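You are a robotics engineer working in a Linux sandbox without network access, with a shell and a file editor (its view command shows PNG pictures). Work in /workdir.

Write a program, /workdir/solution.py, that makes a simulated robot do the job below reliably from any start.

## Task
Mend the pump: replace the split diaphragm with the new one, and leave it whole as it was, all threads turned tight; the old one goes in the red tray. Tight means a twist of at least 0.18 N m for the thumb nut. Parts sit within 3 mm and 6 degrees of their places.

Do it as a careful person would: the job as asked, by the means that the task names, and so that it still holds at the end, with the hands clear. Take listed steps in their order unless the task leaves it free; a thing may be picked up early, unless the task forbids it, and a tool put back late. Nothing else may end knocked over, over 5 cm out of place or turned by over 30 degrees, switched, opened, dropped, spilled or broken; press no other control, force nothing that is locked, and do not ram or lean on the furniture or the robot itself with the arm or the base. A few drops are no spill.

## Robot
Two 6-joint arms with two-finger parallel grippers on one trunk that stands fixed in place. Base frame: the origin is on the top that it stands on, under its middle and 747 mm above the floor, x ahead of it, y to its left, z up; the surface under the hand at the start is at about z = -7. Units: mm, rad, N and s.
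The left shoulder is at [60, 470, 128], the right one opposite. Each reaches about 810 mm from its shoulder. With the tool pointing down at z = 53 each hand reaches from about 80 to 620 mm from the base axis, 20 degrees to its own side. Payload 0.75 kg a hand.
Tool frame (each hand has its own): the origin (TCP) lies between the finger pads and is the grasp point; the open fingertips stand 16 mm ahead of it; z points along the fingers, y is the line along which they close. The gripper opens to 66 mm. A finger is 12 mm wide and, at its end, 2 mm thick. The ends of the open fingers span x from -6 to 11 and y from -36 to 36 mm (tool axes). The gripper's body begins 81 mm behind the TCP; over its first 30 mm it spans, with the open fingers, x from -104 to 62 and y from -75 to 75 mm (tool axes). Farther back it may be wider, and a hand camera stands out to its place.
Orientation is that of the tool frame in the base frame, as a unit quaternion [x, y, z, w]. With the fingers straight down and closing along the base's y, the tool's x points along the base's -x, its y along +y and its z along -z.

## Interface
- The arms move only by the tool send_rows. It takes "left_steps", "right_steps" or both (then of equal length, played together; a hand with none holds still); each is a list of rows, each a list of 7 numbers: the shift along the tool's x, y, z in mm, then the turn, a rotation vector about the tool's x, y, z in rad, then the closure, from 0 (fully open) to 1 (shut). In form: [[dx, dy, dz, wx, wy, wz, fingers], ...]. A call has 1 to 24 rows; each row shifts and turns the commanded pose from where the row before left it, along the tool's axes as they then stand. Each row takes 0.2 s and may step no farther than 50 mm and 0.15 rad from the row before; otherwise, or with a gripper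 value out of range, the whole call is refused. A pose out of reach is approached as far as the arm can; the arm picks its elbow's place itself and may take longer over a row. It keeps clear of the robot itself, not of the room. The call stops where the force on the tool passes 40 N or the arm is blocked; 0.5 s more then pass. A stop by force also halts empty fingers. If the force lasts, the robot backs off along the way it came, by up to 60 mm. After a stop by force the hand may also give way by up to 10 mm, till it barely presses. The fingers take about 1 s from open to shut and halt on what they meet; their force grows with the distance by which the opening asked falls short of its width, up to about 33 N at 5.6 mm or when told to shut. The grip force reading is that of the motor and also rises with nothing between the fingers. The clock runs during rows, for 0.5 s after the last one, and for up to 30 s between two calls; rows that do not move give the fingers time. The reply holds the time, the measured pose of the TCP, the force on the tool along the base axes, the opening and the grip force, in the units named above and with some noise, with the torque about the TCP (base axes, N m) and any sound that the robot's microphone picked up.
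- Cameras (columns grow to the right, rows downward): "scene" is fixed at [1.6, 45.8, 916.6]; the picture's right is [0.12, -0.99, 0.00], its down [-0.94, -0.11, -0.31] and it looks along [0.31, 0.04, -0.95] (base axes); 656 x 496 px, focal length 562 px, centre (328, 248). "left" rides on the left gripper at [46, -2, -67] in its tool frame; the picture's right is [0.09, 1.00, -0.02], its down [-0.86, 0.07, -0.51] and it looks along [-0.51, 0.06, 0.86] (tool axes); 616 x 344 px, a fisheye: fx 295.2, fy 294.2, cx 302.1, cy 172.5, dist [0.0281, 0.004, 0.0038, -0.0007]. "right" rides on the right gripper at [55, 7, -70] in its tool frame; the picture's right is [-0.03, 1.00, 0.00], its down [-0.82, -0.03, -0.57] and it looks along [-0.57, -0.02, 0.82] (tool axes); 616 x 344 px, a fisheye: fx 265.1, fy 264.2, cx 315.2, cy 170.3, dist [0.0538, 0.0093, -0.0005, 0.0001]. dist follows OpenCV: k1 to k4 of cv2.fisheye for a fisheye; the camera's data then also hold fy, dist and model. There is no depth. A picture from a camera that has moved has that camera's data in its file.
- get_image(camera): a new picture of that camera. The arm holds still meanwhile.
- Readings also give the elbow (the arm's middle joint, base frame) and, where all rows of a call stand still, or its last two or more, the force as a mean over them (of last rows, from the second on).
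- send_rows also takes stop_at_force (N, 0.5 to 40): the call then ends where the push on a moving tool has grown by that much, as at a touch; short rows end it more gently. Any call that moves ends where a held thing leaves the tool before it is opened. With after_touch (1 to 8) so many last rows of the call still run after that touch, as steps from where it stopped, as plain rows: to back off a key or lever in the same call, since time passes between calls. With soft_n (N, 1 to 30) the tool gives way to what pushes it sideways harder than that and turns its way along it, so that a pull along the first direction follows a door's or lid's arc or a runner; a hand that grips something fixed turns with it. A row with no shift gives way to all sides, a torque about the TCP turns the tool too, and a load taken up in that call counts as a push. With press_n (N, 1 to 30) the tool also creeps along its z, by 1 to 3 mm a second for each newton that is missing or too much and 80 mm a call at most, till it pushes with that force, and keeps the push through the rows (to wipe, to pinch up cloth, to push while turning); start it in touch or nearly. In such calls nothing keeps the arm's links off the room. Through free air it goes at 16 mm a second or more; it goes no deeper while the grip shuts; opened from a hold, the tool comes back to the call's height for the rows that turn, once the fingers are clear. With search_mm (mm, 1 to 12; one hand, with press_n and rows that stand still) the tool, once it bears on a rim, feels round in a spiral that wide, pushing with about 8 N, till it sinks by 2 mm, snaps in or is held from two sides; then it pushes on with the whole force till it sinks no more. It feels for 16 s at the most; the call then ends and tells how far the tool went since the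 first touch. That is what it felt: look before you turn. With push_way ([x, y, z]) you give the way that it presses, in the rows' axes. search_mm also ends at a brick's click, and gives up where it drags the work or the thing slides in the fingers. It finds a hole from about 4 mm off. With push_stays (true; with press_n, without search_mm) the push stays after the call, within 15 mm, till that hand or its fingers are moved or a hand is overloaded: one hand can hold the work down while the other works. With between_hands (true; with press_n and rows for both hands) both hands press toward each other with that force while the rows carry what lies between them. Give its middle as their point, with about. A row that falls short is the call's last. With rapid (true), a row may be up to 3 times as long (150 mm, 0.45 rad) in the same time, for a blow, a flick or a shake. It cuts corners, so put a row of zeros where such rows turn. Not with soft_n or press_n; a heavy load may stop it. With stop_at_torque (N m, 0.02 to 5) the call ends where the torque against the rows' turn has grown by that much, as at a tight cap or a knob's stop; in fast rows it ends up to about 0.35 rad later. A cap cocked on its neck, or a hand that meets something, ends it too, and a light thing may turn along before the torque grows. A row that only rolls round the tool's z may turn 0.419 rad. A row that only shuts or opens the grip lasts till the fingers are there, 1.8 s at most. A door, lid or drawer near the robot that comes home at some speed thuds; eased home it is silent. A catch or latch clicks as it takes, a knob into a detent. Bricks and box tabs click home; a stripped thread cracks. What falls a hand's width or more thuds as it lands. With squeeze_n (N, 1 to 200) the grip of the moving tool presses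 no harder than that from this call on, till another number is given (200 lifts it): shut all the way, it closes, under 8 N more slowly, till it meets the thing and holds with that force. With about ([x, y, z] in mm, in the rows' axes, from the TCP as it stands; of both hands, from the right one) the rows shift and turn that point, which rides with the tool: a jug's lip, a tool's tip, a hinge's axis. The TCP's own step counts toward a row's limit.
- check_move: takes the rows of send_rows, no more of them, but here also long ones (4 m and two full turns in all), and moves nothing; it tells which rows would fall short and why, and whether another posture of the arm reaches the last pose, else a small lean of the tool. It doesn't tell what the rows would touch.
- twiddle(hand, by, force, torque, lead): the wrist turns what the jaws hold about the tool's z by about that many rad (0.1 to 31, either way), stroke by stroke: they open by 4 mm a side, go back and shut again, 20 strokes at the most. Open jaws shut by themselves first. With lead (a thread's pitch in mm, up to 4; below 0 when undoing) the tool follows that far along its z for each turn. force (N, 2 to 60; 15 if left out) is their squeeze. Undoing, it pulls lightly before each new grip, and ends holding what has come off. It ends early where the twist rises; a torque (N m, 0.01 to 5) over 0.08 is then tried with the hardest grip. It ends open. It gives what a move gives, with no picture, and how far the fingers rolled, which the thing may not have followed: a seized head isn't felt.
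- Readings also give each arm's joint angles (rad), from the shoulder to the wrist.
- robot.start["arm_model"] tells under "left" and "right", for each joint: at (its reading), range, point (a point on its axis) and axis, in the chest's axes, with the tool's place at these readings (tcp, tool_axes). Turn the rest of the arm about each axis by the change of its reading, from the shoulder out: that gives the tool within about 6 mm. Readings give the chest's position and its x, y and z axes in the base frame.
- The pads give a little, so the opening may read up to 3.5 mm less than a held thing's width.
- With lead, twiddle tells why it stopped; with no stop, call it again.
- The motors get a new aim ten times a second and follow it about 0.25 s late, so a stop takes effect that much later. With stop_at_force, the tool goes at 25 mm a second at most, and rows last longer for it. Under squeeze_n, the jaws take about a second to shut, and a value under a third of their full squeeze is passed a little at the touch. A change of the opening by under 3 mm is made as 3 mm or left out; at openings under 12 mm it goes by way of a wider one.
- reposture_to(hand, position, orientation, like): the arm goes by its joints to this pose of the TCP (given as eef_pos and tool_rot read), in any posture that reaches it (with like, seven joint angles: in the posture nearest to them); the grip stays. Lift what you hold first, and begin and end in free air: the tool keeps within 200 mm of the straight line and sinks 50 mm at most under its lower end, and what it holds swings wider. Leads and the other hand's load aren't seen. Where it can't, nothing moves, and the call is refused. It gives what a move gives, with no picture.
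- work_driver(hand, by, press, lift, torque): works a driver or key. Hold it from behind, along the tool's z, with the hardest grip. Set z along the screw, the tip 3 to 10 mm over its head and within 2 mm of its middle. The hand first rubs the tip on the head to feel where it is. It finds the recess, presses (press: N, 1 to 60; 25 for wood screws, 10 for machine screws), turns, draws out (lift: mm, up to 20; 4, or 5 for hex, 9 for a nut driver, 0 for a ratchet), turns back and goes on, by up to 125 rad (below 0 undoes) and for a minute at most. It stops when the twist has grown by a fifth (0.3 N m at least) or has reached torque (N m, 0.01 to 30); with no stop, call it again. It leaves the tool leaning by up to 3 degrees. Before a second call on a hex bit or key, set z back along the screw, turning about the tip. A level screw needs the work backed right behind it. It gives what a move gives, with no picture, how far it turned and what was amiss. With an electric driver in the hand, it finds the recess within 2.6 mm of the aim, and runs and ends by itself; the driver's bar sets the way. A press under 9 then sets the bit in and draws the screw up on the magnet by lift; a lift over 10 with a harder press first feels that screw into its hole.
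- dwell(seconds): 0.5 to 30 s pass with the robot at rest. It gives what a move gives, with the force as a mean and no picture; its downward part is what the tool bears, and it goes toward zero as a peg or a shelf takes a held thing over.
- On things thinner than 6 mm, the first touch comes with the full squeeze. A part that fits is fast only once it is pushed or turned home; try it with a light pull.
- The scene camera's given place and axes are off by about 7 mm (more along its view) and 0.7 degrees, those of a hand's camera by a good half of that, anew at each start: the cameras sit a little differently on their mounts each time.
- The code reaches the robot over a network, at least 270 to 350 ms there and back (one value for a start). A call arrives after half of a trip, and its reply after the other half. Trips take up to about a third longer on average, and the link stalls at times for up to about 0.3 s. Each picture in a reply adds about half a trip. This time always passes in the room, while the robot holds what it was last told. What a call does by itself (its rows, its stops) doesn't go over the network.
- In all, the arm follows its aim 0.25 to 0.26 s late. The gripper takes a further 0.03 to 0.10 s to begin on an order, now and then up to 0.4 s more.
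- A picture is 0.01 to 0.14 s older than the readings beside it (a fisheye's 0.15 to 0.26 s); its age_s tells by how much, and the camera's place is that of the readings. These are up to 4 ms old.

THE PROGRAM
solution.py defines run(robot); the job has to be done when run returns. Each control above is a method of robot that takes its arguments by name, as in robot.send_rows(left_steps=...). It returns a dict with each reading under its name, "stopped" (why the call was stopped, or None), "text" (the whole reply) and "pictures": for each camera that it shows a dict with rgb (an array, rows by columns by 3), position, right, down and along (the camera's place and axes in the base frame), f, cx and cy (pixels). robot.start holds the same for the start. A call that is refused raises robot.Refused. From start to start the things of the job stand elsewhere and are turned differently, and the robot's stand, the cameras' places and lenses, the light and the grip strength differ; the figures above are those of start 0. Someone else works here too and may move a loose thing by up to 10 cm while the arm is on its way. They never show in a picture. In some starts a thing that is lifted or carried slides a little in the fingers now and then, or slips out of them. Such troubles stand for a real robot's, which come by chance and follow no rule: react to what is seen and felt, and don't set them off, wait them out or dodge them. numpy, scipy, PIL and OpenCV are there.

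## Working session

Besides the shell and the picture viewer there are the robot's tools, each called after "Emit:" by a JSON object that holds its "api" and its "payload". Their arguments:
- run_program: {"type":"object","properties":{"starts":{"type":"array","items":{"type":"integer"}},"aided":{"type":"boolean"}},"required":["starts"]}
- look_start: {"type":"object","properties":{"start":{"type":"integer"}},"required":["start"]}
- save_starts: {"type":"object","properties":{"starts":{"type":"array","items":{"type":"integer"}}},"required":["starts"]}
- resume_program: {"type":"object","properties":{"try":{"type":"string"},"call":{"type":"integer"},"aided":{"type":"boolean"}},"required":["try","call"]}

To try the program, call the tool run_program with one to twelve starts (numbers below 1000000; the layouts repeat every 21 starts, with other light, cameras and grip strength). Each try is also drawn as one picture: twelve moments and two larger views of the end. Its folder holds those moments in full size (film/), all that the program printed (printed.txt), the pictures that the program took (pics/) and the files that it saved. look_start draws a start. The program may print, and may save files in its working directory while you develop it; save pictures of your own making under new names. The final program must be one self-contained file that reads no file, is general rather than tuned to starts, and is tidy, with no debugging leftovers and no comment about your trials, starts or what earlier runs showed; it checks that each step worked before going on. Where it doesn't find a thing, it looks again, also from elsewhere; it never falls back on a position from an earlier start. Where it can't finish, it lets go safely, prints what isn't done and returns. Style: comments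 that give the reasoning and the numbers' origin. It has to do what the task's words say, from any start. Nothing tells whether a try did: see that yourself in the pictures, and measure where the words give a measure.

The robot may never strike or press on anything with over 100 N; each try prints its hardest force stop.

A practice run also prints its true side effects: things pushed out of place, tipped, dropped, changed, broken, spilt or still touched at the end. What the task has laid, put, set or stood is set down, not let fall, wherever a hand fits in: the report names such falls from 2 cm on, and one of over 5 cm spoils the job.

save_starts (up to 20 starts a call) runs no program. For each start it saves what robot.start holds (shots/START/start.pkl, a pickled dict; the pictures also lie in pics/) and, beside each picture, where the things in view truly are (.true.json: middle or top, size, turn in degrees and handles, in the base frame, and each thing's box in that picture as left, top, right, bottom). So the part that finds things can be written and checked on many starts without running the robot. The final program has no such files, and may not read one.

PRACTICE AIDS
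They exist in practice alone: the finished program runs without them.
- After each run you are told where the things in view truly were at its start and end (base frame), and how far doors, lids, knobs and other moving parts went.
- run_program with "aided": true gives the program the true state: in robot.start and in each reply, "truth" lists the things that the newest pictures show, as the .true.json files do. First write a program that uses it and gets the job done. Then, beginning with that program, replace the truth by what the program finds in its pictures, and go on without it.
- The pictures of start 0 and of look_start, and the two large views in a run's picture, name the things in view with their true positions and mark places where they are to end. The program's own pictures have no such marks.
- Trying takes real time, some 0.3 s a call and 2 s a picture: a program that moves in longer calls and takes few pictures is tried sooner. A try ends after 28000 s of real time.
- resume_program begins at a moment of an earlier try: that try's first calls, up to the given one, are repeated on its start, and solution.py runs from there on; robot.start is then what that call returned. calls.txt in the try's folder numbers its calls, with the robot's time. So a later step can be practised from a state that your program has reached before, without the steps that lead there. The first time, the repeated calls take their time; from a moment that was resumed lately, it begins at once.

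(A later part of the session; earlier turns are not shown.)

```bash
cd /workdir && cat src/30_parts.py src/40_world.py
```

```text
# ---------------------------------------------------------------- the parts, in mm at size 1

STUD_X = 68.0
DECK = 12.0
COVER_HIGH = 49.0
NUT_HIGH, NUT_RADIUS = 13.0, 12.4

COVER = Shape([box(-80, 80, -28.6, 28.6, 0, COVER_HIGH, "cover"),
               box(-75.5, 75.5, -29, 29, 5.5, 42.5, "wood")]
              + [box(x - 1.25, x + 1.25, -18, 18, 49, 49.4, "vent") for x in range(-36, 37, 8)], 3.0)
NUT = Shape([disc(0, 0, NUT_RADIUS, 0, NUT_HIGH, "brass"), disc(0, 0, 3.3, 12.9, 13.05, "hole")])
CHASSIS = Shape([box(-79, 79, -29, 29, 4, DECK, "cream"), box(-24.9, 6.6, -15.75, 15.75, DECK, 22, "blue"),
                 disc(-9, 0, 11, 22, 27.8, "blue"), box(-92, -79, -3, 3, 5, 11, "blue", False),
                 disc(-13.5, 0, 3, 27.7, 28, "white"), disc(-4.5, 0, 3, 27.7, 28, "white"),
                 disc(-45, 0, 6.4, DECK, 34, "cream"), disc(-45, 0, 3.0, 34, 52.4, "steel"),
                 box(40, 57.7, -19.85, 19.85, DECK, 46, "iron"), box(37.7, 60.1, -9.3, 9.3, DECK, 48.9, "copper")]
                + [disc(x, 0, 4.5, DECK, 56.1, "cream") for x in (-STUD_X, STUD_X)]
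                + [disc(x, 0, 2.7, 56.1, 70.5, "steel") for x in (-STUD_X, STUD_X)], 2.5)
KEEPER = Shape([disc(0, 0, 8, 0, 13.5, "red")])
LEVER = Shape([box(-44.5, 29, -7.9, 7.9, 0, 8, "white"), box(29, 41.9, -7.9, 7.9, 0, 13.7, "cover"),
               disc(0, 0, 3.9, 7.9, 8.05, "hole"), disc(-36, 0, 3.9, 7.9, 8.05, "hole")])
OLD, NEW = (Shape([disc(0, 0, 14.4, 0, 10.4, paint), disc(0, 0, 2.9, 10.4, 22, paint)]) for paint in ("worn", "rubber"))

# One finger's outline in the tool frame, y counted outward from the gripping face.
FINGER = np.array([(-19.1, 4.83, -31.8), (-1.6, 0, 16.1), (8.3, 0, 16.1), (8.3, 1.8, 16.1),
                   (15.85, 18.4, -21.8)])
FINGER_ROOT = np.array([(23, 23, -30), (23, 90, -30), (-24, 90, -66), (-26, 6, -60)])
TIP = 16.0
# The hand as balls (x, y, z, radius) in the tool frame, for keeping clear of things.
FINGER_BALLS = np.array([(0.5, 2, 12.5, 3.5), (6, 2, 12.5, 3.5), (-1.5, 4, 4, 4.5), (6.5, 4, 4, 4.5),
                         (-4, 7, -7, 6), (7.5, 7, -7, 6), (-8, 11, -21, 9), (8, 11, -21, 9),
                         (-15, 15, -43, 14), (15, 15, -43, 14)])
BODY_BALLS = np.array([(x, y, -77, 19) for x in (-6, 14) for y in (-62, -38, -13, 13, 38, 62)]
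                      + [(-6, 0, -110, 36), (-52, 0, -122, 22), (-73, 0, -115, 30), (-96, 0, -108, 28),
                         (0, 0, -155, 32), (0, 0, -200, 36)])


# ---------------------------------------------------------------- what the robot knows

class Failed(Exception):
    """A step can't be done."""


class Thing:
    def __init__(self, shape, scaled):
        self.shape, self.scaled = shape, scaled
        self.parent, self.anchor = "table", np.eye(4)


class World:
    """A Kalman filter over the arms' calibration, the parts' size and every thing's pose.

    A thing's pose is parent * anchor * small unknown step; the parent is the table, the pump or
    a hand. Pictures update it through the edges of the shapes.
    """

    def __init__(self):
        self.x, self.doubt, self.where = np.zeros(0), np.zeros((0, 0)), {}
        self.things, self.arms = {}, {}
        self.reset("table", [6.0], -5.0)                 # the top's height, known to about 1 cm
        self.reset("size", [0.05], 1.0)                  # all pump parts share one size
        self.reset("scene", [6, 6, 10, 0.01, 0.01, 0.01])   # that camera's stated error

    def reset(self, name, sigma, value=0.0):
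        if name not in self.where:
            n = len(sigma)
            self.where[name] = slice(len(self.x), len(self.x) + n)
            self.x, self.doubt = np.pad(self.x, (0, n)), np.pad(self.doubt, (0, n))
        s = self.where[name]
        self.doubt[s], self.doubt[:, s] = 0, 0
        self.x[s], self.doubt[s, s] = value, np.diag(np.square(sigma))

    def __getitem__(self, name):
        return self.x[self.where[name]]

    @property
    def size(self):
        return self["size"][0]

    @property
    def table(self):
        return self["table"][0]

    def loosen(self, name, shift=0.0, lift=0.0, tilt=0.0, turn=0.0):
        """Admits that a thing may have moved, along and about its own axes."""
        s = self.where[name]
        sigma = np.r_[np.broadcast_to(shift, 2), lift, np.broadcast_to(tilt, 2), turn]
        self.doubt[s, s] += np.diag(sigma ** 2)

    def add(self, name, shape, parent, anchor, scaled=True, **doubt):
        self.things[name] = Thing(shape, scaled)
        self.put(name, parent, anchor, **doubt)

    def put(self, name, parent, anchor, **doubt):
        self.things[name].parent, self.things[name].anchor = parent, anchor
        self.reset(name, np.zeros(6))
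        self.loosen(name, **doubt)

    def hand_to(self, name, parent, **doubt):
        """Leaves a thing where it is, but lets it ride with another parent from now on."""
        anchor = inv(self.pose(parent)) @ self.pose(name)
        if parent == "pump":
            anchor[:3, 3] /= self.size
        self.put(name, parent, anchor, **doubt)

    def pose(self, name):
        if name == "table":
            return frame(np.eye(3), [0, 0, self.table])
        if name in self.arms:
            return self.arms[name].pose
        thing = self.things[name]
        anchor = thing.anchor
        if thing.parent == "pump":
            anchor = frame(anchor[:3, :3], anchor[:3, 3] * self.size)
        return self.pose(thing.parent) @ anchor @ from_six(self[name])

    def camera(self, picture):
        if picture.name == "scene":
            return picture.read @ from_six(self["scene"])
        arm = self.arms[picture.name]
        return arm.pose @ arm.mount

    def in_view(self, picture, name):
        thing = self.things[name]
        return thing.shape, inv(self.camera(picture)) @ self.pose(name), self.size if thing.scaled else 1.0

    def _fit(self, picture, get_edges, get_transform, need, rounds):
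        """One filter update from edges; kept only if the share `need` of them was found."""
        prior, active = self.x, np.flatnonzero(self.doubt.diagonal() > 0)
        root = np.zeros((len(prior), len(active)))
        root[active] = np.linalg.cholesky(self.doubt[np.ix_(active, active)] + 1e-14 * np.eye(len(active)))
        white, share = None, 0.0
        for _ in range(rounds):
            edges, around, T = get_edges(), self.x, get_transform()
            if edges["known"].sum() < 10:
                share = 0.0
                break
            X, points = carry(T, edges["point"]), np.c_[edges["point"], np.ones(len(edges["uv"]))]
            lens = np.stack([picture.project(X + step) - edges["uv"] for step in 0.01 * np.eye(3)], -1) * 100
            change = np.zeros((3, 4, len(prior)))
            for i in active:
                self.x = around + 1e-5 * (np.arange(len(prior)) == i)
                change[..., i] = (get_transform() - T)[:3] * 1e5
            flow = lens @ np.einsum("ijk,nj->nik", change @ root, points)
            _, strength, modes = np.linalg.svd(flow.reshape(-1, len(active)), full_matrices=False)
            modes = modes[:7][strength[:7] > 1e-3].T     # a pose and a size: seven ways to move
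            flow = flow @ modes
            start = None if white is None else modes.T @ white
            if start is not None:
                edges["uv"] = edges["uv"] - flow @ start
            u, left, _, support = align(picture, edges, flow, start)
            white = modes @ u
            self.x = prior + root @ white
            share = float(np.mean(support[edges["known"]] > 0.3))
            picture.fits.pop() if start is not None else 0  #DEV
            picture.fits.append(dict(edges, uv=edges["uv"] + flow @ u, sup=support, u=u))  #DEV
            if np.abs(flow @ (u if start is None else u - start)).max() < 2.5:
                break
        if share < need or white is None:
            self.x = prior
        else:
            gain = root @ modes
            self.doubt = self.doubt - gain @ (np.eye(len(u)) - left) @ gain.T
        return share

    def see(self, picture, name, need=0.35):
        """Updates what is known from one thing's edges; returns the share of them found."""
        names = list(self.things)

        def edges():
            scene = [self.in_view(picture, other) for other in names]
            return visible_edges(picture, scene, names.index(name), self.finger_mask(picture))

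        def transform():
            _, T, size = self.in_view(picture, name)
            return T * [size, size, size, 1]

        share = self._fit(picture, edges, transform, need, 3)
        log("see", picture, name, share)  #DEV
        return share

    def see_fingers(self, picture):
        """Finds the camera's true place on the hand from the outline of the fingers."""
        arm = self.arms[picture.name]
        ends = np.array([(FINGER[k:k + 2] + [0, arm.width / 2, 0]) * [1, side, 1]
                         for side in (-1, 1) for k in (0, 1, 3)])
        ends[:3] = ends[:3, ::-1].copy()                 # so that all normals point outward
        t = np.linspace(0.1, 0.9, 16)[None, :, None]
        points = (ends[:, :1] + t * (ends[:, 1:] - ends[:, :1])).reshape(-1, 3)
        tangents = np.repeat(unit(ends[:, 1] - ends[:, 0]), 16, 0)

        def edges():
            uv, ahead = (picture.project(carry(inv(arm.mount), p)) for p in (points, points + tangents))
            return {"point": points, "uv": uv, "normal": unit((ahead - uv)[:, ::-1] * [1, -1]),
                    "contrast": np.tile([1.0, 0, 0], (len(uv), 1)), "known": np.ones(len(uv), bool),
                    "number": np.arange(len(uv)) // 16}

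        share = self._fit(picture, edges, lambda: inv(arm.mount), 0.85, 3)
        log("see", picture, "fingers", share)  #DEV
        return share >= 0.85

    def finger_mask(self, picture):
        mask = np.zeros(picture.size[::-1], np.uint8)
        if picture.name in self.arms:
            arm = self.arms[picture.name]
            corners = np.vstack([FINGER, FINGER_ROOT]) + [0, arm.width / 2, 0]
            rim = np.vstack([np.linspace(corners[i - 1], c, 8) for i, c in enumerate(corners)])
            for side in (-1, 1):
                uv = picture.project(carry(inv(arm.mount), rim * [1, side, 1]))
                cv2.fillPoly(mask, [np.round(uv).astype(np.int32)], 1)
            mask = cv2.dilate(mask, np.ones((7, 7), np.uint8))
        picture.mask = mask  #DEV
        balls = np.vstack([arm.balls(arm.q) for side, arm in self.arms.items() if side != picture.name])
        centres = carry(inv(self.camera(picture)), balls[:, :3])

        def hidden(uv, X):
            part = np.clip(X @ centres.T / (X * X).sum(1)[:, None], 0, 1)
            behind_arm = np.linalg.norm(part[..., None] * X[:, None] - centres, axis=2) < balls[:, 3]
            return (sample(mask, uv[None])[0] > 0) | behind_arm.any(1)

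        return hidden

    def room(self, balls, ignore=()):
        """The least gap between the balls and the things."""
        gaps = [np.inf]
        for name, thing in self.things.items():
            if name not in ignore and thing.parent not in self.arms:
                size = self.size if thing.scaled else 1.0
                local = carry(inv(self.pose(name)), balls[:, :3]) / size
                gaps.append((thing.shape.distance(local) * size - balls[:, 3]).min())
        return min(gaps)
```

```bash
cd /workdir && cat src/50_arm.py
```

```text
# ---------------------------------------------------------------- the arms

JOINTS = [0, 1, 3, 4, 5, 6]        # the third of the seven readings is a fixed joint
# Half of the band within which friction holds each joint while its aim moves (rad).
STICK = np.array([0.0025, 0.001, 0.007, 0.0025, 0.004, 0.0025])
SHOULDER = np.eye(6)[1]
STIFFNESS = np.array([43, 265, 227, 78, 37, 10.4])      # N m per rad
WIDEST = 66.0


def pointing(yaw, lean=0.0):
    """Tool axes for fingers down and the camera looking along yaw; lean swings the tips that way."""
    return rot([0, 0, yaw]) @ rot([0, -lean, 0]) @ np.diag([-1.0, 1.0, -1.0])


def leaning(way, lean, roll):
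    """Tool axes with the tips swung toward the heading `way`, then rolled about themselves."""
    return pointing(way, lean) @ rot([0, 0, -roll])


def gap_between(a, b):
    return (np.linalg.norm(a[:, None, :3] - b[:, :3], axis=2) - a[:, 3:] - b[:, 3]).min()


class Arm:
    """One arm. Poses are true ones: the readings corrected by the world's calibration."""

    def __init__(self, robot, world, side):
        self.robot, self.world, self.side = robot, world, side
        start, model = robot.start, robot.start["arm_model"][side]
        chest = np.array(start["chest position"])
        self.zero, self.limits = np.array(model["at"])[JOINTS], np.array(model["range"])[JOINTS]
        self.pivots, self.axes = np.array(model["point"])[JOINTS] + chest, unit(np.array(model["axis"])[JOINTS])
        self.home = frame(Rotation.from_matrix(np.transpose(model["tool_axes"])).as_matrix(),
                          np.array(model["tcp"]) + chest)
        self.take(start)
        self.stated_mount = inv(self.read) @ Picture(start["pictures"][side]).read
        self.closure = 0.0
        self.forget_aim()
        world.arms[side] = self
        # The readings err by an offset in each joint, larger in the wrist, and a shift of the foot.
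        world.reset(side + " joints", [0.012, 0.012, 0.012, 0.04, 0.04, 0.045, 5, 5, 4])
        world.reset(side + " mount", [4, 4, 5, 0.005, 0.005, 0.005])
        self.shake()

    def shake(self):
        """What the calibration leaves unexplained is new after every move."""
        self.world.reset(self.side + " play", [0.25, 0.25, 0.3, 0.002, 0.002, 0.002])

    def take(self, reply):
        side = self.side
        self.read = frame(Rotation.from_quat(reply[side + "_tool_rot"]).as_matrix(), reply[side + "_eef_pos"])
        coarse = np.array(reply[side + "_joint angles"])[JOINTS]
        # The position is read more finely than the joints, so it sharpens their angles.
        T, J = self.chain(coarse)
        self.q = coarse + J[:3].T @ np.linalg.solve(J[:3] @ J[:3].T + 3e3 * np.eye(3), self.read[:3, 3] - T[:3, 3])
        self.width = reply[side + "_grip_width"]
        self.force = np.array(reply[side + "_contact_force"])
        self._pose = None, None

    def chain(self, q):
        """The tool's pose and Jacobian at joint angles q."""
        T, axes, pivots = np.eye(4), [], []
        for axis, pivot, angle in zip(self.axes, self.pivots, q - self.zero):
            axes.append(T[:3, :3] @ axis)
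            pivots.append(T[:3, :3] @ pivot + T[:3, 3])
            R = rot(axis * angle)
            T = T @ frame(R, pivot - R @ pivot)
        T = T @ self.home
        return T, np.vstack([np.cross(axes, T[:3, 3] - pivots).T, np.transpose(axes)])

    @property
    def pose(self):
        errors = np.r_[self.world[self.side + " joints"], self.world[self.side + " play"]]
        if self._pose[0] != errors.tobytes():
            true = at(*errors[6:9]) @ self.chain(self.q + errors[:6])[0]
            self._pose = errors.tobytes(), true @ inv(self.chain(self.q)[0]) @ self.read @ from_six(errors[9:])
        return self._pose[1].copy()

    @property
    def mount(self):
        return self.stated_mount @ from_six(self.world[self.side + " mount"])

    def balls(self, q, width=None):
        """The hand and forearm at joint readings q, as balls in the base frame."""
        errors = self.world[self.side + " joints"]
        T, J = self.chain(q + errors[:6])
        T = at(*errors[6:]) @ T
        finger = FINGER_BALLS + [0, (self.width if width is None else width) / 2, 0, 0]
        hand = np.vstack([finger, finger * [1, -1, 1, 1], [*carry(self.stated_mount, [0, 0, -10]), 15], BODY_BALLS])
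        hand[:, :3] = carry(T, hand[:, :3])
        return np.vstack([hand] + [[*(hand[-1, :3] + back * J[3:, 3]), 34] for back in range(45, 300, 45)])

    def joints_for(self, T, near=None):
        """The joint readings at which the tool truly is at T, or None if it is out of reach."""
        errors = self.world[self.side + " joints"]
        T = at(*-errors[6:]) @ T
        if near is None:                                  # start from the first posture, swung round
            swing = [np.arctan2(*(p[:2, 3] - self.pivots[0, :2])[::-1]) for p in (T, self.home)]
            near = self.zero + [wrap(swing[0] - swing[1]) * self.axes[0, 2], 0, 0, 0, 0, 0]
            near[5] += wrap(heading(T) - heading(self.chain(near)[0])) * np.sign(self.axes[5, 2])
        q = near + errors[:6]
        for _ in range(30):
            now, J = self.chain(q)
            step = np.linalg.lstsq(J, np.r_[T[:3, 3] - now[:3, 3], rotvec(T[:3, :3] @ now[:3, :3].T)], None)[0]
            q = q + step / max(1.0, np.abs(step).max() / 0.4)
            if np.abs(step).max() < 1e-4:
                q = wrap(q - errors[:6])
                # A nearly straight elbow makes the arm stiff and hard to aim: keep 0.25 rad off.
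                margin = np.array([0.05, 0.05, 0.25, 0.05, 0.05, 0.03])
                fits = np.all((q > self.limits[:, 0] + margin) & (q < self.limits[:, 1] - margin))
                return q if fits and abs(q[3]) < 1.3 and q[4] > 0.3 else None
        return None

    def call(self, control, **arguments):
        reply = getattr(self.robot, control)(**arguments)
        for arm in self.world.arms.values():
            arm.take(reply)
        self.shake()
        log("call", self, control, arguments, reply)  #DEV
        return reply

    def look(self):
        picture = Picture(self.robot.get_image(camera=self.side)["pictures"][self.side])
        picture.name = self.side
        self.read, self._pose = picture.read @ inv(self.stated_mount), (None, None)
        log("picture", picture)  #DEV
        return picture

    def slack(self, q):
        """Half of the band within which friction holds each joint; the shoulder's grows with reach."""
        reach = np.linalg.norm(self.chain(q)[0][:2, 3] - self.pivots[0, :2])
        return STICK + 4e-5 * reach * SHOULDER

    def lead(self, q, edge):
        """How far the aims must be ahead of q; edge is where in its band each joint is (-1 to 1)."""
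        return self.bias + (edge - SHOULDER) * self.slack(q)

    def forget_aim(self):
        """The robot has set the commanded pose to the measured one."""
        self.aim, self.bias, self.pressing = self.q.copy(), 0.01 * SHOULDER, False
        self.edge = SHOULDER - self.bias / self.slack(self.q)

    def send(self, aims, **options):
        """Plays joint aims, one row for each, or more where a row can't be that long."""
        rows, last = [], self.chain(self.aim)[0]
        for aim in aims:
            T = self.chain(aim)[0]
            step = to_six(inv(last) @ T)
            n = int(max(np.linalg.norm(step[:3]) / 49, np.linalg.norm(step[3:]) / 0.148)) + 1
            rows += [np.r_[rot(step[3:] * i / n).T @ step[:3], step[3:]] / n for i in range(n)]
            last = T
        return self.send_rows(rows, aims[-1], **options)

    def send_rows(self, rows, aim, **options):
        for i in range(0, len(rows), 24):
            steps = {self.side + "_steps": [np.r_[row, self.closure].round(6).tolist() for row in rows[i:i + 24]]}
            for arm in self.world.arms.values():
                if arm.pressing and arm is not self:      # rows of zeros keep its push alive
                    steps[arm.side + "_steps"] = [[0.0] * 6 + [arm.closure]] * len(rows[i:i + 24])
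            reply = self.call("send_rows", **steps, **options)
            if reply["stopped"]:
                break
        self.aim = np.array(aim)
        for arm in self.world.arms.values():
            if "now the measured one" in reply["text"] or not arm.pressing and (
                    arm is not self or np.abs(arm.aim - arm.q).max() > 0.25):
                arm.forget_aim()
        return reply

    def press(self, force):
        """Bears down with the fingertips. The aims are set off joint by joint, by torque over
        stiffness; an aim that merely lay lower would push a leaning hand sideways as hard."""
        T, J = self.chain(self.q)
        lever = J[2] + np.cross(J[3:].T, TIP * T[:3, 2])[:, 2]
        give = -force * lever / 1000 / STIFFNESS
        self.edge = np.clip(give / 0.005, -1, 1)
        aim = self.q + give + self.lead(self.q, self.edge)
        self.pressing = True
        reply = self.send(np.linspace(self.aim, aim, 5)[[1, 2, 3, 4, 4]])
        self.pressing &= force > 0
        return reply

    def play(self, path, learn=True, **options):
        """Takes the joints along a path, leading each by its friction, and learns from the miss."""
        aims, first, last, edge = [], self.q, self.q, self.edge
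        for q in path:
            edge = np.where(abs(q - last) > 0.0004, np.sign(q - last), edge)
            aims.append(q + self.lead(q, edge))
            last = q
        # Left at the edge of its band a joint creeps on, so the aims ease off at the end.
        self.edge = np.clip(edge, -0.5, 0.5)
        reply = self.send(aims + [aims[-1], last + self.lead(last, self.edge)], **options)
        if learn and not reply["stopped"]:
            stuck = (abs(edge) == 1) & (abs(self.q - first) < 0.3 * abs(last - first))
            self.bias = self.bias + np.clip(0.6 * (last - self.q), -0.02, 0.02) + 0.001 * stuck * edge
        log("move", self, last)  #DEV
        return reply

    def path(self, T, step, start=None):
        """Joint readings along the straight line to T, with the wrist rolling the way it can."""
        q, first = (self.q, self.pose) if start is None else start
        goal = self.joints_for(T)
        if goal is None:
            raise Failed("a pose is out of reach")
        errors = self.world[self.side + " joints"]
        n = int(max(np.linalg.norm(T[:3, 3] - first[:3, 3]) / step, np.abs(goal - q)[3:].max() / 0.13)) + 1
        path = []
        for t in np.arange(1, n) / n:
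            between = q + t * (goal - q)
            R = self.chain(between + errors[:6])[0][:3, :3]
            exact = self.joints_for(frame(R, first[:3, 3] + t * (T[:3, 3] - first[:3, 3])), between)
            path.append(between if exact is None or abs(exact[5] - between[5]) > 1.5 else exact)
        return path + [goal]

    def move(self, *poses, step=25.0, **options):
        """A move through the poses; the end is right to within a millimetre or two."""
        path, start = [], None
        for T in poses:
            path += self.path(T, step, start)
            start = path[-1], T
        return self.play(path, **options)

    def settle(self, T, side=0.7, height=0.8, point=(0, 0, TIP), tries=8):
        """Nudges the joints until a point of the tool is where it would be with the tool at T."""
        for _ in range(tries):
            now = self.pose
            gap = carry(T, point) - carry(now, point)
            log("gap", gap)  #DEV
            if (np.hypot(*gap[:2]) < side and abs(gap[2]) < height
                    and np.linalg.norm(rotvec(T[:3, :3] @ now[:3, :3].T)) < 0.02):
                return True
            goal = self.joints_for(T, self.q)
            if goal is None:
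                raise Failed("a pose is out of reach")
            # The big joints can't make tiny steps, so the wrist makes up for what they would do.
            step, J = goal - self.q, self.chain(self.q)[1]
            J = J[:3] + np.cross(J[3:].T, now[:3, :3] @ point).T
            step[abs(step) < [0.004, 0, 0.005, 0, 0, 0.008]] = 0
            step[[1, 3, 4]] += np.linalg.solve(J[:, [1, 3, 4]], gap - J @ step)
            if abs(step[1] * J[2, 1]) < 0.7 * height:
                step[1] = 0
                step[3:5] += np.linalg.solve(J[:2, 3:5], (gap - J @ step)[:2])
            step[3:5] *= abs(step[3:5]) > min(0.002, 0.9 * abs(step[3:5]).max())
            self.play([self.q + step])
        return False

    def roll(self, angle, speed=0.4, **options):
        """Turns the last joint alone; positive is anticlockwise seen from above."""
        n = int(abs(angle) / speed) + 1
        aim = self.aim + np.eye(6)[5] * angle * np.sign(self.axes[5, 2])
        return self.send_rows([[0, 0, 0, 0, 0, -angle / n]] * n, aim, **options)

    def open(self, width=WIDEST, **options):
        self.closure = float(np.clip(1 - width / WIDEST, 0, 1))
        return self.send_rows(np.zeros((2, 6)), self.aim, **options)
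```

```bash
cd /workdir && cat dev/hooks.py dev/e1.py dev/e2.py dev/build.py
```

```text
# ======== development harness
import pickle, os, sys, time
np.set_printoptions(precision=1, suppress=True, linewidth=220)
class Logger:
    def __init__(s,robot,n=0):
        s._r=robot; s.Refused=robot.Refused; s.start=robot.start; s._f=open('log.pkl','wb'); s.n=n; s._put('start',{},robot.start); s.truth=robot.start.get('truth')
        global LOG,OUT; LOG=s; OUT=open('out.txt','w',buffering=1); os.makedirs('ov',exist_ok=True); s.pic=None
    def _put(s,n,kw,r):
        r=dict(r,n=s.n); r['pictures']={c:dict(p,rgb=cv2.imencode('.png',p['rgb'])[1]) for c,p in r.get('pictures',{}).items()}
        pickle.dump((n,kw,r),s._f); s._f.flush()
    def note(s,**kw): pickle.dump(('note',kw,{'pictures':{},'n':s.n}),s._f); s._f.flush()
    def __getattr__(s,n):
        if n.startswith('_'): raise AttributeError(n)
        def f(**kw):
            flush_pic()
            r=getattr(s._r,n)(**kw); s.n+=1; s._put(n,kw,r); s.truth=r.get('truth') or s.truth; return r
        return f
def say(*a): print(LOG.n,*a,file=OUT)
def extra(r):
    return [l for l in r['text'].split('\n') if not l.startswith(('clock','left_','right_','chest','left joints allow','right joints allow'))]
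def world_state(w):
    return dict(x=w.x.copy(),doubt=w.doubt.copy(),where=dict(w.where),things={k:(next((n for n,v in globals().items() if v is t.shape),t.shape.solids),t.scaled,t.parent,t.anchor) for k,t in w.things.items()},
      arms={k:{a:b for a,b in vars(v).items() if a not in('robot','world')} for k,v in w.arms.items()})
def world_from(d,robot=None):
    w=World(); w.x,w.doubt,w.where=d['x'].copy(),d['doubt'].copy(),dict(d['where'])
    for k,(sh,sc,pa,an) in d['things'].items():
        t=w.things[k]=Thing(globals()[sh] if isinstance(sh,str) else Shape(sh),sc); t.parent,t.anchor=pa,an
    for k,v in d['arms'].items():
        a=w.arms[k]=Arm.__new__(Arm); vars(a).update(v); a.robot,a.world=robot,w
    return w
def overlay(p,k=2):
    im=cv2.resize((255*(p.rgb[...,::-1]/255)**0.75).astype(np.uint8),None,fx=k,fy=k,interpolation=cv2.INTER_CUBIC)
    for ed in p.fits:
        for a,s,kn in zip(ed['uv'],ed['sup'],ed['known']): cv2.circle(im,tuple(np.round((a+.5)*k-.5).astype(int)),1,((0,255,0) if kn else (255,255,0)) if s>0.3 else (0,0,255) if kn else (255,0,255),-1)
    return im
def flush_pic():
    p=LOG.pic
    if p is not None:
        cv2.imwrite(f'ov/{p.n:04d}.jpg',overlay(p),[1,92]); LOG.pic=None; LOG.note(after=world_state(WORLD))
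def truth_err(name):
    key={'pump':'air pump','cover':'pump cover','nut':'thumb nut','new':'new diaphragm','old':'split diaphragm','tray':'red tray','board':'spares board','keeper':'arm keeper','lever':'magnet arm'}.get(name.split()[0],name.split()[0])
    c=[t for t in (LOG.truth or []) if t['name']==key and 'centre' in t]
    if not c: return ''
    T=WORLD.pose(name); so=WORLD.things[name].shape.solids; s=WORLD.size
    m=carry(T,s*np.array([-6 if name=='pump' else ((so[:,1]-so[:,3]).min()+(so[:,1]+so[:,3]).max())/2,0,(so[:,6].max()+(0 if name=='pump' else so[:,5].min()))/2]))
    t=min(c,key=lambda t:np.linalg.norm(m-t['centre'])); return f"| err {m-t['centre']} tilt {t['tilt']} yaw {t['yaw']}"
TRUTHNAME={'cap':'cap','lever':'arm'}
def log(kind,*a):
    if kind=='picture': a[0].fits=[]; a[0].n=LOG.n; LOG.pic=a[0]; LOG.note(before=world_state(WORLD))
    elif kind=='see':
        p,name,share=a; t=''
        if name in WORLD.things:
            T=WORLD.pose(name); rel=inv(WORLD.pose(WORLD.things[name].parent))@T
            t=f"at {T[:3,3]} yaw {np.degrees(heading(T)):.1f} tilt {np.degrees(np.arccos(min(1,T[2,2]))):.1f} in {WORLD.things[name].parent} {rel[:3,3]} s {WORLD.size:.3f} {truth_err(name)}"
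        say(f"   see {name} {share:.2f} |u| {np.linalg.norm(p.fits[-1]['u']) if p.fits else 0:.1f}",t)
    elif kind=='call':
        arm,c,kw,r=a; say(f"{r['clock']}s {arm.side[0]} {c}",{k:(len(v) if k.endswith('steps') else v) for k,v in kw.items()},arm.pose[:3,3],'F',arm.force,'M',r[arm.side+'_wrist_torque'],'w',arm.width,r[arm.side+'_gripper_force'],r['stopped'] or '',extra(r) or '')
        for o in WORLD.arms.values():
            if o is not arm and o.pressing: say('        other',o.pose[:3,3],'F',o.force)
    elif kind=='move':
        arm,q=a; say('      miss',(arm.chain(arm.q)[0]-arm.chain(q)[0])[:3,3],'dq',1000*(arm.q-q),'lead',1000*(arm.aim-arm.q),'bias',1000*arm.bias,arm.edge)
    else: say('#',kind,*a)
def view(arm,target,yaw,dist,lean=0,roll=0):
    R=pointing(yaw,lean)@rot([roll,0,0]); M=arm.mount
    d=R@unit(np.array([-0.3,0,0.95]))
    return frame(R,target-d*dist-R@M[:3,3])
def ck(name):
    flush_pic(); pickle.dump((LOG.n,world_state(WORLD)),open(f'ck_{name}.pkl','wb')); print('ck',name,LOG.n)
def tr(*only):
    for t in LOG.truth:
        if 'tilt' in t and 'leaflet' not in t['name'] and (any(o in t['name'] for o in only) if only else t['name'] not in ('red tray','spares board','air pump leaflet')): say('   T',t['name'],t['centre'],t['size'],'yaw',t['yaw'],'tilt',t['tilt'],t['foot_top_z'])
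def resume(robot,path):
    global WORLD
    n,d=pickle.load(open('/workdir/runs/'+path,'rb')); robot=Logger(robot,n); w=WORLD=world_from(d,robot)
    for a in w.arms.values(): a.pressing=getattr(a,'pressing',False)
    return w,w.arms['left'],w.arms['right']
def look(arm,*names):
    p=arm.look()
    for n in names: arm.world.see(p,n)
    return p
def begin(robot):
    global WORLD
    robot=Logger(robot); w=WORLD=World(); L=Arm(robot,w,'left'); R=Arm(robot,w,'right')
    T={t['name']:t for t in robot.start['truth']}; c=T['pump cover']; yaw=np.radians(c['yaw'])
    w.reset('size',[0.02],c['size'][0]/160)
    w.add('pump',CHASSIS,'table',at(*c['centre'][:2],0,yaw),shift=1,turn=.01)
    w.add('cover',COVER,'pump',at(z=DECK))
    for n,x in (('nut a',-68),('nut b',68)): w.add(n,NUT,'pump',at(x,0,62),lift=1,shift=.1)
    R.move(frame(pointing(0),[280,-420,260]))
    L.move(frame(pointing(-.5),[200,240,120]))
    for g in (66,30): L.open(g); w.see_fingers(L.look())
    L.open()
    mid=carry(w.pose('pump'),[0,0,50])
    for dy,dist,lean,roll in ((1.5,200,0,0),(1.3,150,.35,0),(0.6,160,-.2,.3),(0,180,.3,0),(-.7,160,0,-.3),(-1.5,150,.3,0),(0,170,0,0)):
        L.move(view(L,mid,yaw+dy,dist,lean,roll)); look(L,'cover','nut a','nut b')
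    ck('cal'); return w,L,R
def put_down(w,L,n,goal,width):
    G=lambda dz:at(z=dz)@goal@inv(inv(L.pose)@w.pose(n))
    L.move(G(max(20,w.pose(n)[2,3]-goal[2,3])),G(12)); look(L,n); L.move(G(1),step=4); L.move(G(-1),learn=False); look(L,n); tr()
    L.open(width); w.hand_to(n,'table',shift=1,lift=1,turn=.02); L.move(at(z=110)@L.pose); look(L,n); tr()
def pick(w,L,n,yaw,up,width):
    G=lambda dz:frame(pointing(yaw),carry(w.pose(n),[0,0,up])+[0,0,dz])@at(-2.5,0,-TIP)
    L.open(width); L.move(G(130),G(70)); look(L,n); L.move(G(22)); look(L,n); L.move(G(0),step=6); L.settle(G(0),side=1.2); look(L,n); L.open(0)
    w.hand_to(n,'left',shift=1,lift=.3,tilt=.01,turn=.03); L.move(at(z=110)@L.pose); look(L,n)
def rel(n):
    key={'cover':'pump cover','nut':'thumb nut','new':'new diaphragm','keeper':'arm keeper','lever':'magnet arm'}[n.split()[0]]
    say('   rel',np.round((inv(WORLD.pose('pump'))@WORLD.pose(n))[:3,3]/WORLD.size,2).tolist()); tr(key,'air pump')
def peck(w,L,n,seat,engage,off,others=('pump',),yaw=None,depth=3.5):
    s=w.size
    if yaw is None: yaw=heading(w.pose(n))-heading(w.pose('pump'))
    grip=lambda:inv(L.pose)@w.pose(n)
    G=lambda dz:w.pose('pump')@at(*(np.array(seat)*s+[*off,dz]),yaw)@inv(grip())
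    L.move(G(engage*s+2.5),step=6); look(L,n,*others); L.settle(G(engage*s+2.5),side=.45,point=grip()[:3,3]); look(L,n,*others); say('PECK',off); rel(n)
    L.move(G(engage*s-depth),step=2,learn=False); w.loosen(n,shift=(.5,.05),lift=.3,tilt=(.005,.03)); w.loosen('pump',shift=.4,turn=.003); look(L,*others,n); rel(n)
    return (inv(w.pose('pump'))@w.pose(n))[2,3]-s*(seat[2]+engage),G
def run(robot):
    w,L,R=resume(robot,'023_start17/ck_new.pkl'); s=w.size
    put_down(w,L,'new',at(300,370,w.table),46)
    pick(w,L,'new',-.4,13.5,24); ck('new'); tr('new')
    yaw=heading(w.pose('pump'))
    L.move(frame(pointing(yaw),carry(w.pose('pump'),[-9,0,130]))); look(L,'new','pump')
    L.move(frame(pointing(yaw),carry(w.pose('pump'),[-9,0,85]))); look(L,'new','pump')
    for off in ((0,3),(0,2),(0,1.2),(2,0),(0,0)):
        d,G=peck(w,L,'new',(-9,0,22),6,off); say('sunk',d)
    ck('in')
    L.move(G(0),step=2,learn=False); look(L,'pump','new'); rel('new')
    for f in (5,10,15,20,25):
        r=L.press(f); look(L,'pump','new'); rel('new')
        if 'heard' in r['text']: break
    L.press(0); L.move(G(5),step=2); look(L,'pump','new'); rel('new'); L.move(G(0),step=2); L.open(24); L.move(at(z=70)@L.pose); look(L); rel('new'); ck('done')
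import sys,glob,re
src=''.join(open(f).read() for f in sorted(glob.glob('/workdir/src/*.py')))
if len(sys.argv)>1:
    src+='\n'+open('/workdir/dev/hooks.py').read()+''.join(open(f).read() if f.endswith('.py') else f+'\n' for f in sys.argv[1:])
else:
    src=''.join(l for l in src.splitlines(True) if '#DEV' not in l).rstrip()+'\n'
compile(src,'solution.py','exec')
open('/workdir/solution.py','w').write(src)
```

```bash
cd /workdir && cat dev/lib.py dev/lib2.py dev/lay.py dev/mont.py dev/an13.py; python3 dev/lay.py; ls runs/024_start17 runs/024_start17/ov | head -80
```

```text
import sys; sys.path.insert(0,'/workdir/dev')
for f in ('00_head','10_geom','20_shape'): exec(open(f'/workdir/src/{f}.py').read())
from kin0 import load, Kin, IDX, pose
from mont import mont
from plot import panel, save
np.set_printoptions(precision=2,suppress=True,linewidth=200)
def pics(run):
    L=load(f'/workdir/runs/{run}/log.pkl'); out=[]; last=L[0][2]
    for n,kw,r in L:
        if 'left_eef_pos' in r: last=r
        if n=='get_image':
            p=Picture(r['pictures'][kw['camera']]); p.cam=kw['camera']; p.r=last; p.truth=r.get('truth'); out.append(p)
    return L[0][2],out
def ortho(p,T,xr,yr,z,k=5):
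    xs=np.arange(*xr,1/k); ys=np.arange(*yr,1/k)
    G=np.stack(list(np.meshgrid(xs,ys[::-1]))+[np.full((len(ys),len(xs)),z)],-1)
    return sample(p.rgb,p.project(carry(T,G)))[...,::-1].clip(0,255).astype(np.uint8).copy()
FING=np.array([(-18.1,4.83,-32),(-0.58,0,15.9),(9.32,0,15.9),(9.32,1.8,15.9),(16.85,18.4,-22)])
def toolT(p): return frame(pose(p.r,p.cam)[1],pose(p.r,p.cam)[0])
def fpts(w):
    P=[];T=[];N=[]
    for sg in (-1,1):
        c=FING.copy(); c[:,1]=sg*(c[:,1]+w/2)
        for k,n in ((0,20),(1,8),(3,20)):
            t=(np.arange(n)[:,None]+1)/(n+1)
            P.append(c[k]+t*(c[k+1]-c[k]));T.append(np.tile(unit(c[k+1]-c[k])*sg,(n,1)));N.append(np.full(n,k+5+5*sg))
    return np.vstack(P),np.vstack(T),np.concatenate(N)
def fitmount(p):
    C=inv(toolT(p))@p.read; sig=np.r_[[4]*3,[0.005]*3]; P,T,N=fpts(p.r[p.cam+'_grip_width'])
    for it in range(3):
        f=lambda e,dt=0:p.project(carry(inv(C@from_six(e)),P+dt*T)); z=np.zeros(6); uv=f(z)
        ed=dict(uv=uv,normal=unit((f(z,.1)-uv)[:,::-1]*[1,-1]),contrast=np.tile([1.,0,0],(len(uv),1)),known=np.ones(len(uv),bool),number=N)
        u=align(p,ed,np.stack([(f(0.01*d)-uv)*100 for d in np.diag(sig)],-1))[0]; C=C@from_six(u*sig); sig=sig*[.3,.3,.3,.7,.7,.7]
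    return C
def fmask(p,C):
    m=np.zeros(p.size[::-1],np.uint8); w=p.r[p.cam+'_grip_width']
    for sg in (-1,1):
        c=np.vstack([[(-22,4,-66)],FING,[(25,22,-30),(25,90,-30),(-22,90,-66)]]); c[:,1]=sg*(c[:,1]+w/2)
        c=np.vstack([np.linspace(c[i-1],c[i],8) for i in range(len(c))])
        cv2.fillPoly(m,[np.round(p.project(carry(inv(C),c))).astype(np.int32)],1)
    m=cv2.dilate(m,np.ones((9,9),np.uint8)); p.mask=m
    return lambda uv,X: sample(m,uv[None])[0]>0
def fitcam(p,things,T,sig,hidden,rounds=3):
    for it in range(rounds):
        scene=[(s,inv(T)@W,k) for s,W,k in things]
        es=[visible_edges(p,scene,i,hidden) for i in range(len(scene))]
        X=np.vstack([carry(W,e['point']*k) for e,(s,W,k) in zip(es,things)])
        ed={k:np.concatenate([e[k] for e in es]) for k in es[0]}
        fl=np.stack([(p.project(carry(inv(T@from_six(0.01*d)),X))-ed['uv'])*100 for d in np.diag(sig)],-1)
        u,C,mis,sup=align(p,ed,fl); T=T@from_six(u*sig); C=C*np.outer(sig,sig); sig=sig*0.4
    ed['uv']=ed['uv']+fl@u; ed['sup']=sup; ed['mis']=mis
    return T,C,ed
def draw(p,ed,k=2,gamma=0.7):
    im=cv2.resize((255*(p.rgb[...,::-1]/255)**gamma).astype(np.uint8),None,fx=k,fy=k,interpolation=cv2.INTER_CUBIC)
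    if getattr(p,'mask',None) is not None: cv2.drawContours(im,cv2.findContours(cv2.resize(p.mask,None,fx=k,fy=k),0,1)[0],-1,(255,0,0),1)
    for a,s,kn in zip(ed['uv'],ed['sup'],ed['known']): cv2.circle(im,tuple(np.round((a+.5)*k-.5).astype(int)),1,((0,255,0) if kn else (255,255,0)) if s>0.3 else (0,0,255) if kn else (255,0,255),-1)
    return im
from scipy.spatial import cKDTree
def geofit(views,build,g,gs,iters=3,verbose=True):
    """views: pictures with .T (camera pose), .hidden ; build(g,p)-> things"""
    keys=list(gs); g=dict(g); g0=dict(g)
    for it in range(iters):
        H=np.diag([1/gs[k]**2 for k in keys]); b=H@np.array([g0[k]-g[k] for k in keys]); n=len(keys); sup=[]
        for p in views:
            th=build(g,p)
            p.T,p.C,ed=fitcam(p,th,p.T,np.r_[[2.5]*3,[0.015]*3],p.hidden,1); p.ed=ed; Ti=inv(p.T)
            def allpts(th): return [s.outline(carry(inv(W),p.T[:3,3])/k)[0] for s,W,k in th]
            base=allpts(th); idx=[cKDTree(a).query(ed['point'][ed['thing']==i])[1] for i,a in enumerate(base)]
            def world(th,pts): return np.vstack([carry(W,a[i]*k) for a,i,(s,W,k) in zip(pts,idx,th)])
            X=world(th,base); uv=p.project(carry(Ti,X)); cols=[]
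            for k in keys:
                for e in (1e-4,-1e-4,0):
                    t2=build(dict(g,**{k:g[k]+e}),p); a=allpts(t2)
                    if all(len(x)==len(y) for x,y in zip(a,base)): break
                cols.append(((p.project(carry(Ti,world(t2,a)))-uv)*ed['normal']).sum(1)/(e or 1))
            for d in np.diag([5,5,5,.05,.05,.05]): cols.append(((p.project(carry(inv(p.T@from_six(0.01*d)),X))-uv)*100*ed['normal']).sum(1))
            off,w,br=find_edges(p,ed,uv,3,0.8); w=np.sqrt(w/(1+(off/1.2)**2)**2*np.where(ed['known'],1,.5)); sup.append(np.mean(w**2))
            A=np.c_[np.array(cols).T,0.3*br]*w[:,None]; HH=A.T@A; bb=A.T@(off*w); HH[n:,n:]+=np.eye(7); Ci=np.linalg.inv(HH[n:,n:])
            H+=HH[:n,:n]-HH[:n,n:]@Ci@HH[n:,:n]; b+=bb[:n]-HH[:n,n:]@Ci@bb[n:]
        d=np.linalg.solve(H,b)
        for k,x in zip(keys,d): g[k]+=x*1.3
        if verbose: print(round(np.mean(sup),3),{k:round(float(g[k]),3 if gs[k]<0.2 else 2) for k in keys} if it in(iters-1,) else '')
    return g
def grid(im,k,x0,y1):
    im=(255*(np.array(im)/255)**.6).astype(np.uint8)
    for x in range(int(np.ceil(x0/10))*10,int(x0+im.shape[1]/k),10): im[::4,int((x-x0)*k)]=(0,255,0); cv2.putText(im,str(x),(int((x-x0)*k)+2,im.shape[0]-3),0,.4,(0,255,255))
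    for y in range(int(y1//10)*10,int(y1-im.shape[0]/k),-10): im[int((y1-y)*k),::4]=(0,255,0); cv2.putText(im,str(y),(2,int((y1-y)*k)-2),0,.4,(0,255,255))
    return im
def plane(p,W,s,ax,val,ur,vr,k=5):
    U,V=np.meshgrid(np.arange(*ur,1/k),np.arange(vr[1],vr[0],-1/k)); c=[U,V]; c.insert(ax,U*0+val)
    uv=p.project(carry(inv(p.T)@W,np.stack(c,-1)*s)); im=sample(p.rgb,uv)[...,::-1].copy()
    im[~p.inside(uv)|(sample(p.mask,uv)>0)]=np.nan
    return im
from lib import *
import glob
for f in sorted(glob.glob('/workdir/src/*.py'))+['/workdir/dev/hooks.py']: exec(open(f).read())
_log=log
def log(*a): pass
def views(run,lo=0,hi=1e9,which='after'):
    L=load(glob.glob(f'/workdir/runs/{run}*/log.pkl')[0]); out={}; p=None
    for n,kw,r in L:
        if n=='get_image':
            p=Picture(r['pictures'][kw['camera']]); p.name=kw['camera']; p.truth=r.get('truth'); p.n=r['n']; p.fits=[]
            if lo<=p.n<=hi: out[p.n]=p
        elif n=='note' and p is not None:
            for k in ('before','after'):
                if k in kw: setattr(p,k,kw[k])
    for p in out.values():
        p.w=world_from(getattr(p,which,p.before)); p.T=p.w.camera(p); p.hidden=p.w.finger_mask(p)
    return out
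def grid2(im,k,x0,y1,g=0.8):
    im=(255*(np.nan_to_num(np.array(im))/255)**g).astype(np.uint8)
    for x in range(int(np.ceil(x0/10))*10,int(x0+im.shape[1]/k),10): im[::6,int((x-x0)*k)]=(0,160,0); cv2.putText(im,str(x),(int((x-x0)*k)+2,im.shape[0]-3),0,.4,(255,0,0))
    for y in range(int(y1//10)*10,int(y1-im.shape[0]/k),-10): im[int((y1-y)*k),::6]=(0,160,0); cv2.putText(im,str(y),(2,int((y1-y)*k)-2),0,.4,(255,0,0))
    return im
import json,glob,numpy as np
np.set_printoptions(precision=0,suppress=True,linewidth=200)
for k in range(21):
    f=glob.glob(f'/workdir/shots/{k}/pics/*.true.json')
    T={}
    for g in f:
        d=json.load(open(g)); d=d if isinstance(d,list) else d.get('things',d)
        for t in d:
            if 'centre' in t: T.setdefault(t['name'],t)
    o=[k]
    for n in ('pump cover','red tray','spares board','new diaphragm','air pump leaflet'):
        t=T.get(n); o.append(f"{n.split()[-1][:5]} {np.array(t['centre'][:2])} {t['yaw']:.0f}" if t else '-')
    if 'pump cover' in T:
        c=np.array(T['pump cover']['centre'][:2]); dl=c-[60,470]; dr=c-[60,-470]
        o.append(f"dL {np.hypot(*dl):.0f} azL {np.degrees(np.arctan2(dl[1],dl[0]))-T['pump cover']['yaw']:.0f} dR {np.hypot(*dr):.0f} azR {np.degrees(np.arctan2(dr[1],dr[0]))-T['pump cover']['yaw']:.0f} s {T['pump cover']['size'][0]/160:.2f}")
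    print(*o,sep=' | ')
import sys, cv2, numpy as np
def mont(files, out, cols=3, scale=1.0, labels=None):
    ims=[]
    for i,f in enumerate(files):
        im=cv2.imread(f) if isinstance(f,str) else f.copy()
        if scale!=1: im=cv2.resize(im,None,fx=scale,fy=scale,interpolation=cv2.INTER_AREA if scale<1 else cv2.INTER_CUBIC)
        lab=labels[i] if labels else (f if isinstance(f,str) else str(i))
        cv2.putText(im,str(lab)[-40:],(3,14),0,0.45,(0,255,255),1)
        ims.append(im)
    h=max(i.shape[0] for i in ims); w=max(i.shape[1] for i in ims)
    rows=(len(ims)+cols-1)//cols
    M=np.zeros((rows*h,cols*w,3),np.uint8)
    for k,i in enumerate(ims):
        M[k//cols*h:k//cols*h+i.shape[0],k%cols*w:k%cols*w+i.shape[1]]=i
    cv2.imwrite(out,M)
if __name__=='__main__':
    mont(sys.argv[4:],sys.argv[1],int(sys.argv[2]),float(sys.argv[3]))
from an12 import *
def plan(name,up,width,kind):
    P=w.pose('pump'); G=[]; p=carry(w.pose(name),[0,0,up*s]); az=np.arctan2(*(p[:2]-L.pivots[0,:2])[::-1])
    for yaw,lean in itertools.product(range(0,360,15),(0,-.3,.3,-.55,.55)):
        T=frame(pointing(heading(P)+D(yaw),lean),p)@at(-2.5,0,-TIP+3); q=L.joints_for(T)
        if q is None: continue
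        b=L.balls(q,width); r=min(w.room(np.delete(b,[0,1,10,11],0),[name]),(b[20:,2]-b[20:,3]).min()-w.table-5)
        if r>1.5: G.append((yaw,lean,q[3],r,np.vstack([b,b+[0,0,15,0]])))
    o=[]
    for lean in (.3,.55,.75):
        H=[]
        for roll in (0,180):
            spot,wd=((48,0,22),60) if kind=='grip' else ((15,0,15),50*s)
            T=frame(leaning(heading(P)+np.pi,lean,D(roll)),carry(P,np.array(spot)*s))@at(-3,0,-TIP+(10 if kind=='grip' else 0)); T[2,3]+=8*(kind=='grip'); q=R.joints_for(T)
            if q is None: continue
            b=R.balls(q,wd); r=min(w.room(np.delete(b,[0,1,10,11],0)),(b[20:,2]-b[20:,3]).min()-w.table-5)
            if r>0: H.append((lean,roll,q[3],r,b))
        if not G or not H: o.append('-'); continue
        g=gaps(np.array([x[4] for x in G]),np.array([x[4] for x in H]))
        for ll in (0,.3,.55):
            gg=np.where(np.array([abs(x[1])==ll for x in G])[:,None],g,-99); i,j=np.unravel_index(gg.argmax(),g.shape); o.append(f'{gg[i,j]:.0f} L{np.array(G[i][:2])}')
        o.append(f'R {np.array(H[j][:4])} |')
    return o
for kind in ('grip','fork'):
  for pos in ((220,50),(330,90)):
    for yaw in range(-165,-14,30):
        w.put('pump','table',at(*pos,0,D(yaw))); print(kind,pos,yaw,*plan('old',6,38,kind),flush=True)
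0 | cover [226.  32.] -74 | tray [379. -33.] 60 | board [410. 329.] -56 | diaph [301. 301.] 143 | leafl [590.  83.] -101 | dL 468 azL 5 dR 529 azR 146 s 0.94
1 | cover [197. 199.] -52 | tray [213. -28.] 173 | board [309. 401.] -122 | diaph [204. 479.] 135 | leafl [472. 240.] -103 | dL 304 azL -11 dR 683 azR 130 s 0.98
2 | - | - | - | - | -
3 | cover [284.  69.] -164 | tray [ 299. -142.] -5 | board [503. 204.] 46 | diaph [310. 224.] 176 | leafl [ 522. -106.] -105 | dL 459 azL 103 dR 584 azR 231 s 0.94
4 | cover [334.  68.] -81 | tray [ 386. -107.] -65 | board [309. 310.] -64 | diaph [366. 321.] 157 | leafl [522. 223.] -81 | dL 486 azL 25 dR 604 azR 144 s 1.06
5 | cover [341.  96.] -87 | tray [310. -89.] -39 | board [225. 289.] -95 | diaph [243. 258.] -120 | leafl [547.   4.] -69 | dL 468 azL 34 dR 632 azR 151 s 0.93
6 | - | - | - | - | -
7 | cover [263.  62.] -103 | tray [ 281. -104.] -86 | board [204. 292.] -75 | diaph [302. 238.] -36 | leafl [467. -25.] -96 | dL 456 azL 39 dR 569 azR 172 s 0.94
8 | cover [331. 333.] -95 | - | board [211. 354.] -90 | diaph [185. 330.] -173 | leafl [467. 138.] -96 | dL 304 azL 68 dR 847 azR 166 s 0.93
9 | cover [160.  69.] -80 | tray [ 257. -109.] 35 | board [210. 258.] -104 | diaph [195. 264.] 99 | leafl [468. 150.] -78 | dL 413 azL 4 dR 548 azR 159 s 1.06
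10 | - | - | - | - | -
11 | - | - | - | - | -
12 | cover [275.  49.] -11 | tray [237. -82.] -74 | board [275. 359.] -115 | diaph [265. 330.] -111 | leafl [488. 203.] -94 | dL 473 azL -52 dR 562 azR 78 s 1.06
13 | cover [212.  98.] -76 | tray [ 300. -113.] 20 | board [304. 318.] -105 | diaph [310. 295.] 6 | leafl [517. -23.] -96 | dL 402 azL 8 dR 588 azR 151 s 0.98
14 | cover [232. 151.] -14 | - | board [198. 357.] -141 | diaph [317. 283.] 115 | leafl [491. 198.] -86 | dL 362 azL -48 dR 644 azR 89 s 1.02
15 | - | - | - | - | -
16 | cover [266.  59.] -95 | tray [353. -90.] -84 | board [248. 372.] -142 | diaph [143. 303.] 42 | leafl [507.  96.] -88 | dL 460 azL 32 dR 568 azR 164 s 1.02
17 | cover [217.  59.] -72 | tray [ 356. -136.] -80 | board [251. 265.] -19 | diaph [313. 370.] -102 | leafl [548.  44.] -96 | dL 440 azL 3 dR 552 azR 145 s 1.04
18 | - | - | - | - | -
19 | cover [224. 124.] -80 | - | board [241. 409.] 45 | diaph [404. 409.] -175 | leafl [542. 182.] -98 | dL 383 azL 15 dR 616 azR 155 s 1.01
20 | - | - | - | - | -
runs/024_start17:
calls.txt
ck_done.pkl
ck_in.pkl
ck_new.pkl
film
film.png
log.pkl
out.txt
ov
pics
printed.txt
solution.py

runs/024_start17/ov:
0448.jpg
0451.jpg
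0454.jpg
0457.jpg
0459.jpg
0461.jpg
0464.jpg
0466.jpg
0468.jpg
0470.jpg
0479.jpg
0481.jpg
0483.jpg
0492.jpg
0494.jpg
0496.jpg
0503.jpg
0505.jpg
0507.jpg
0515.jpg
0517.jpg
0519.jpg
0522.jpg
0524.jpg
0526.jpg
0528.jpg
0530.jpg
0532.jpg
0535.jpg
0539.jpg
```

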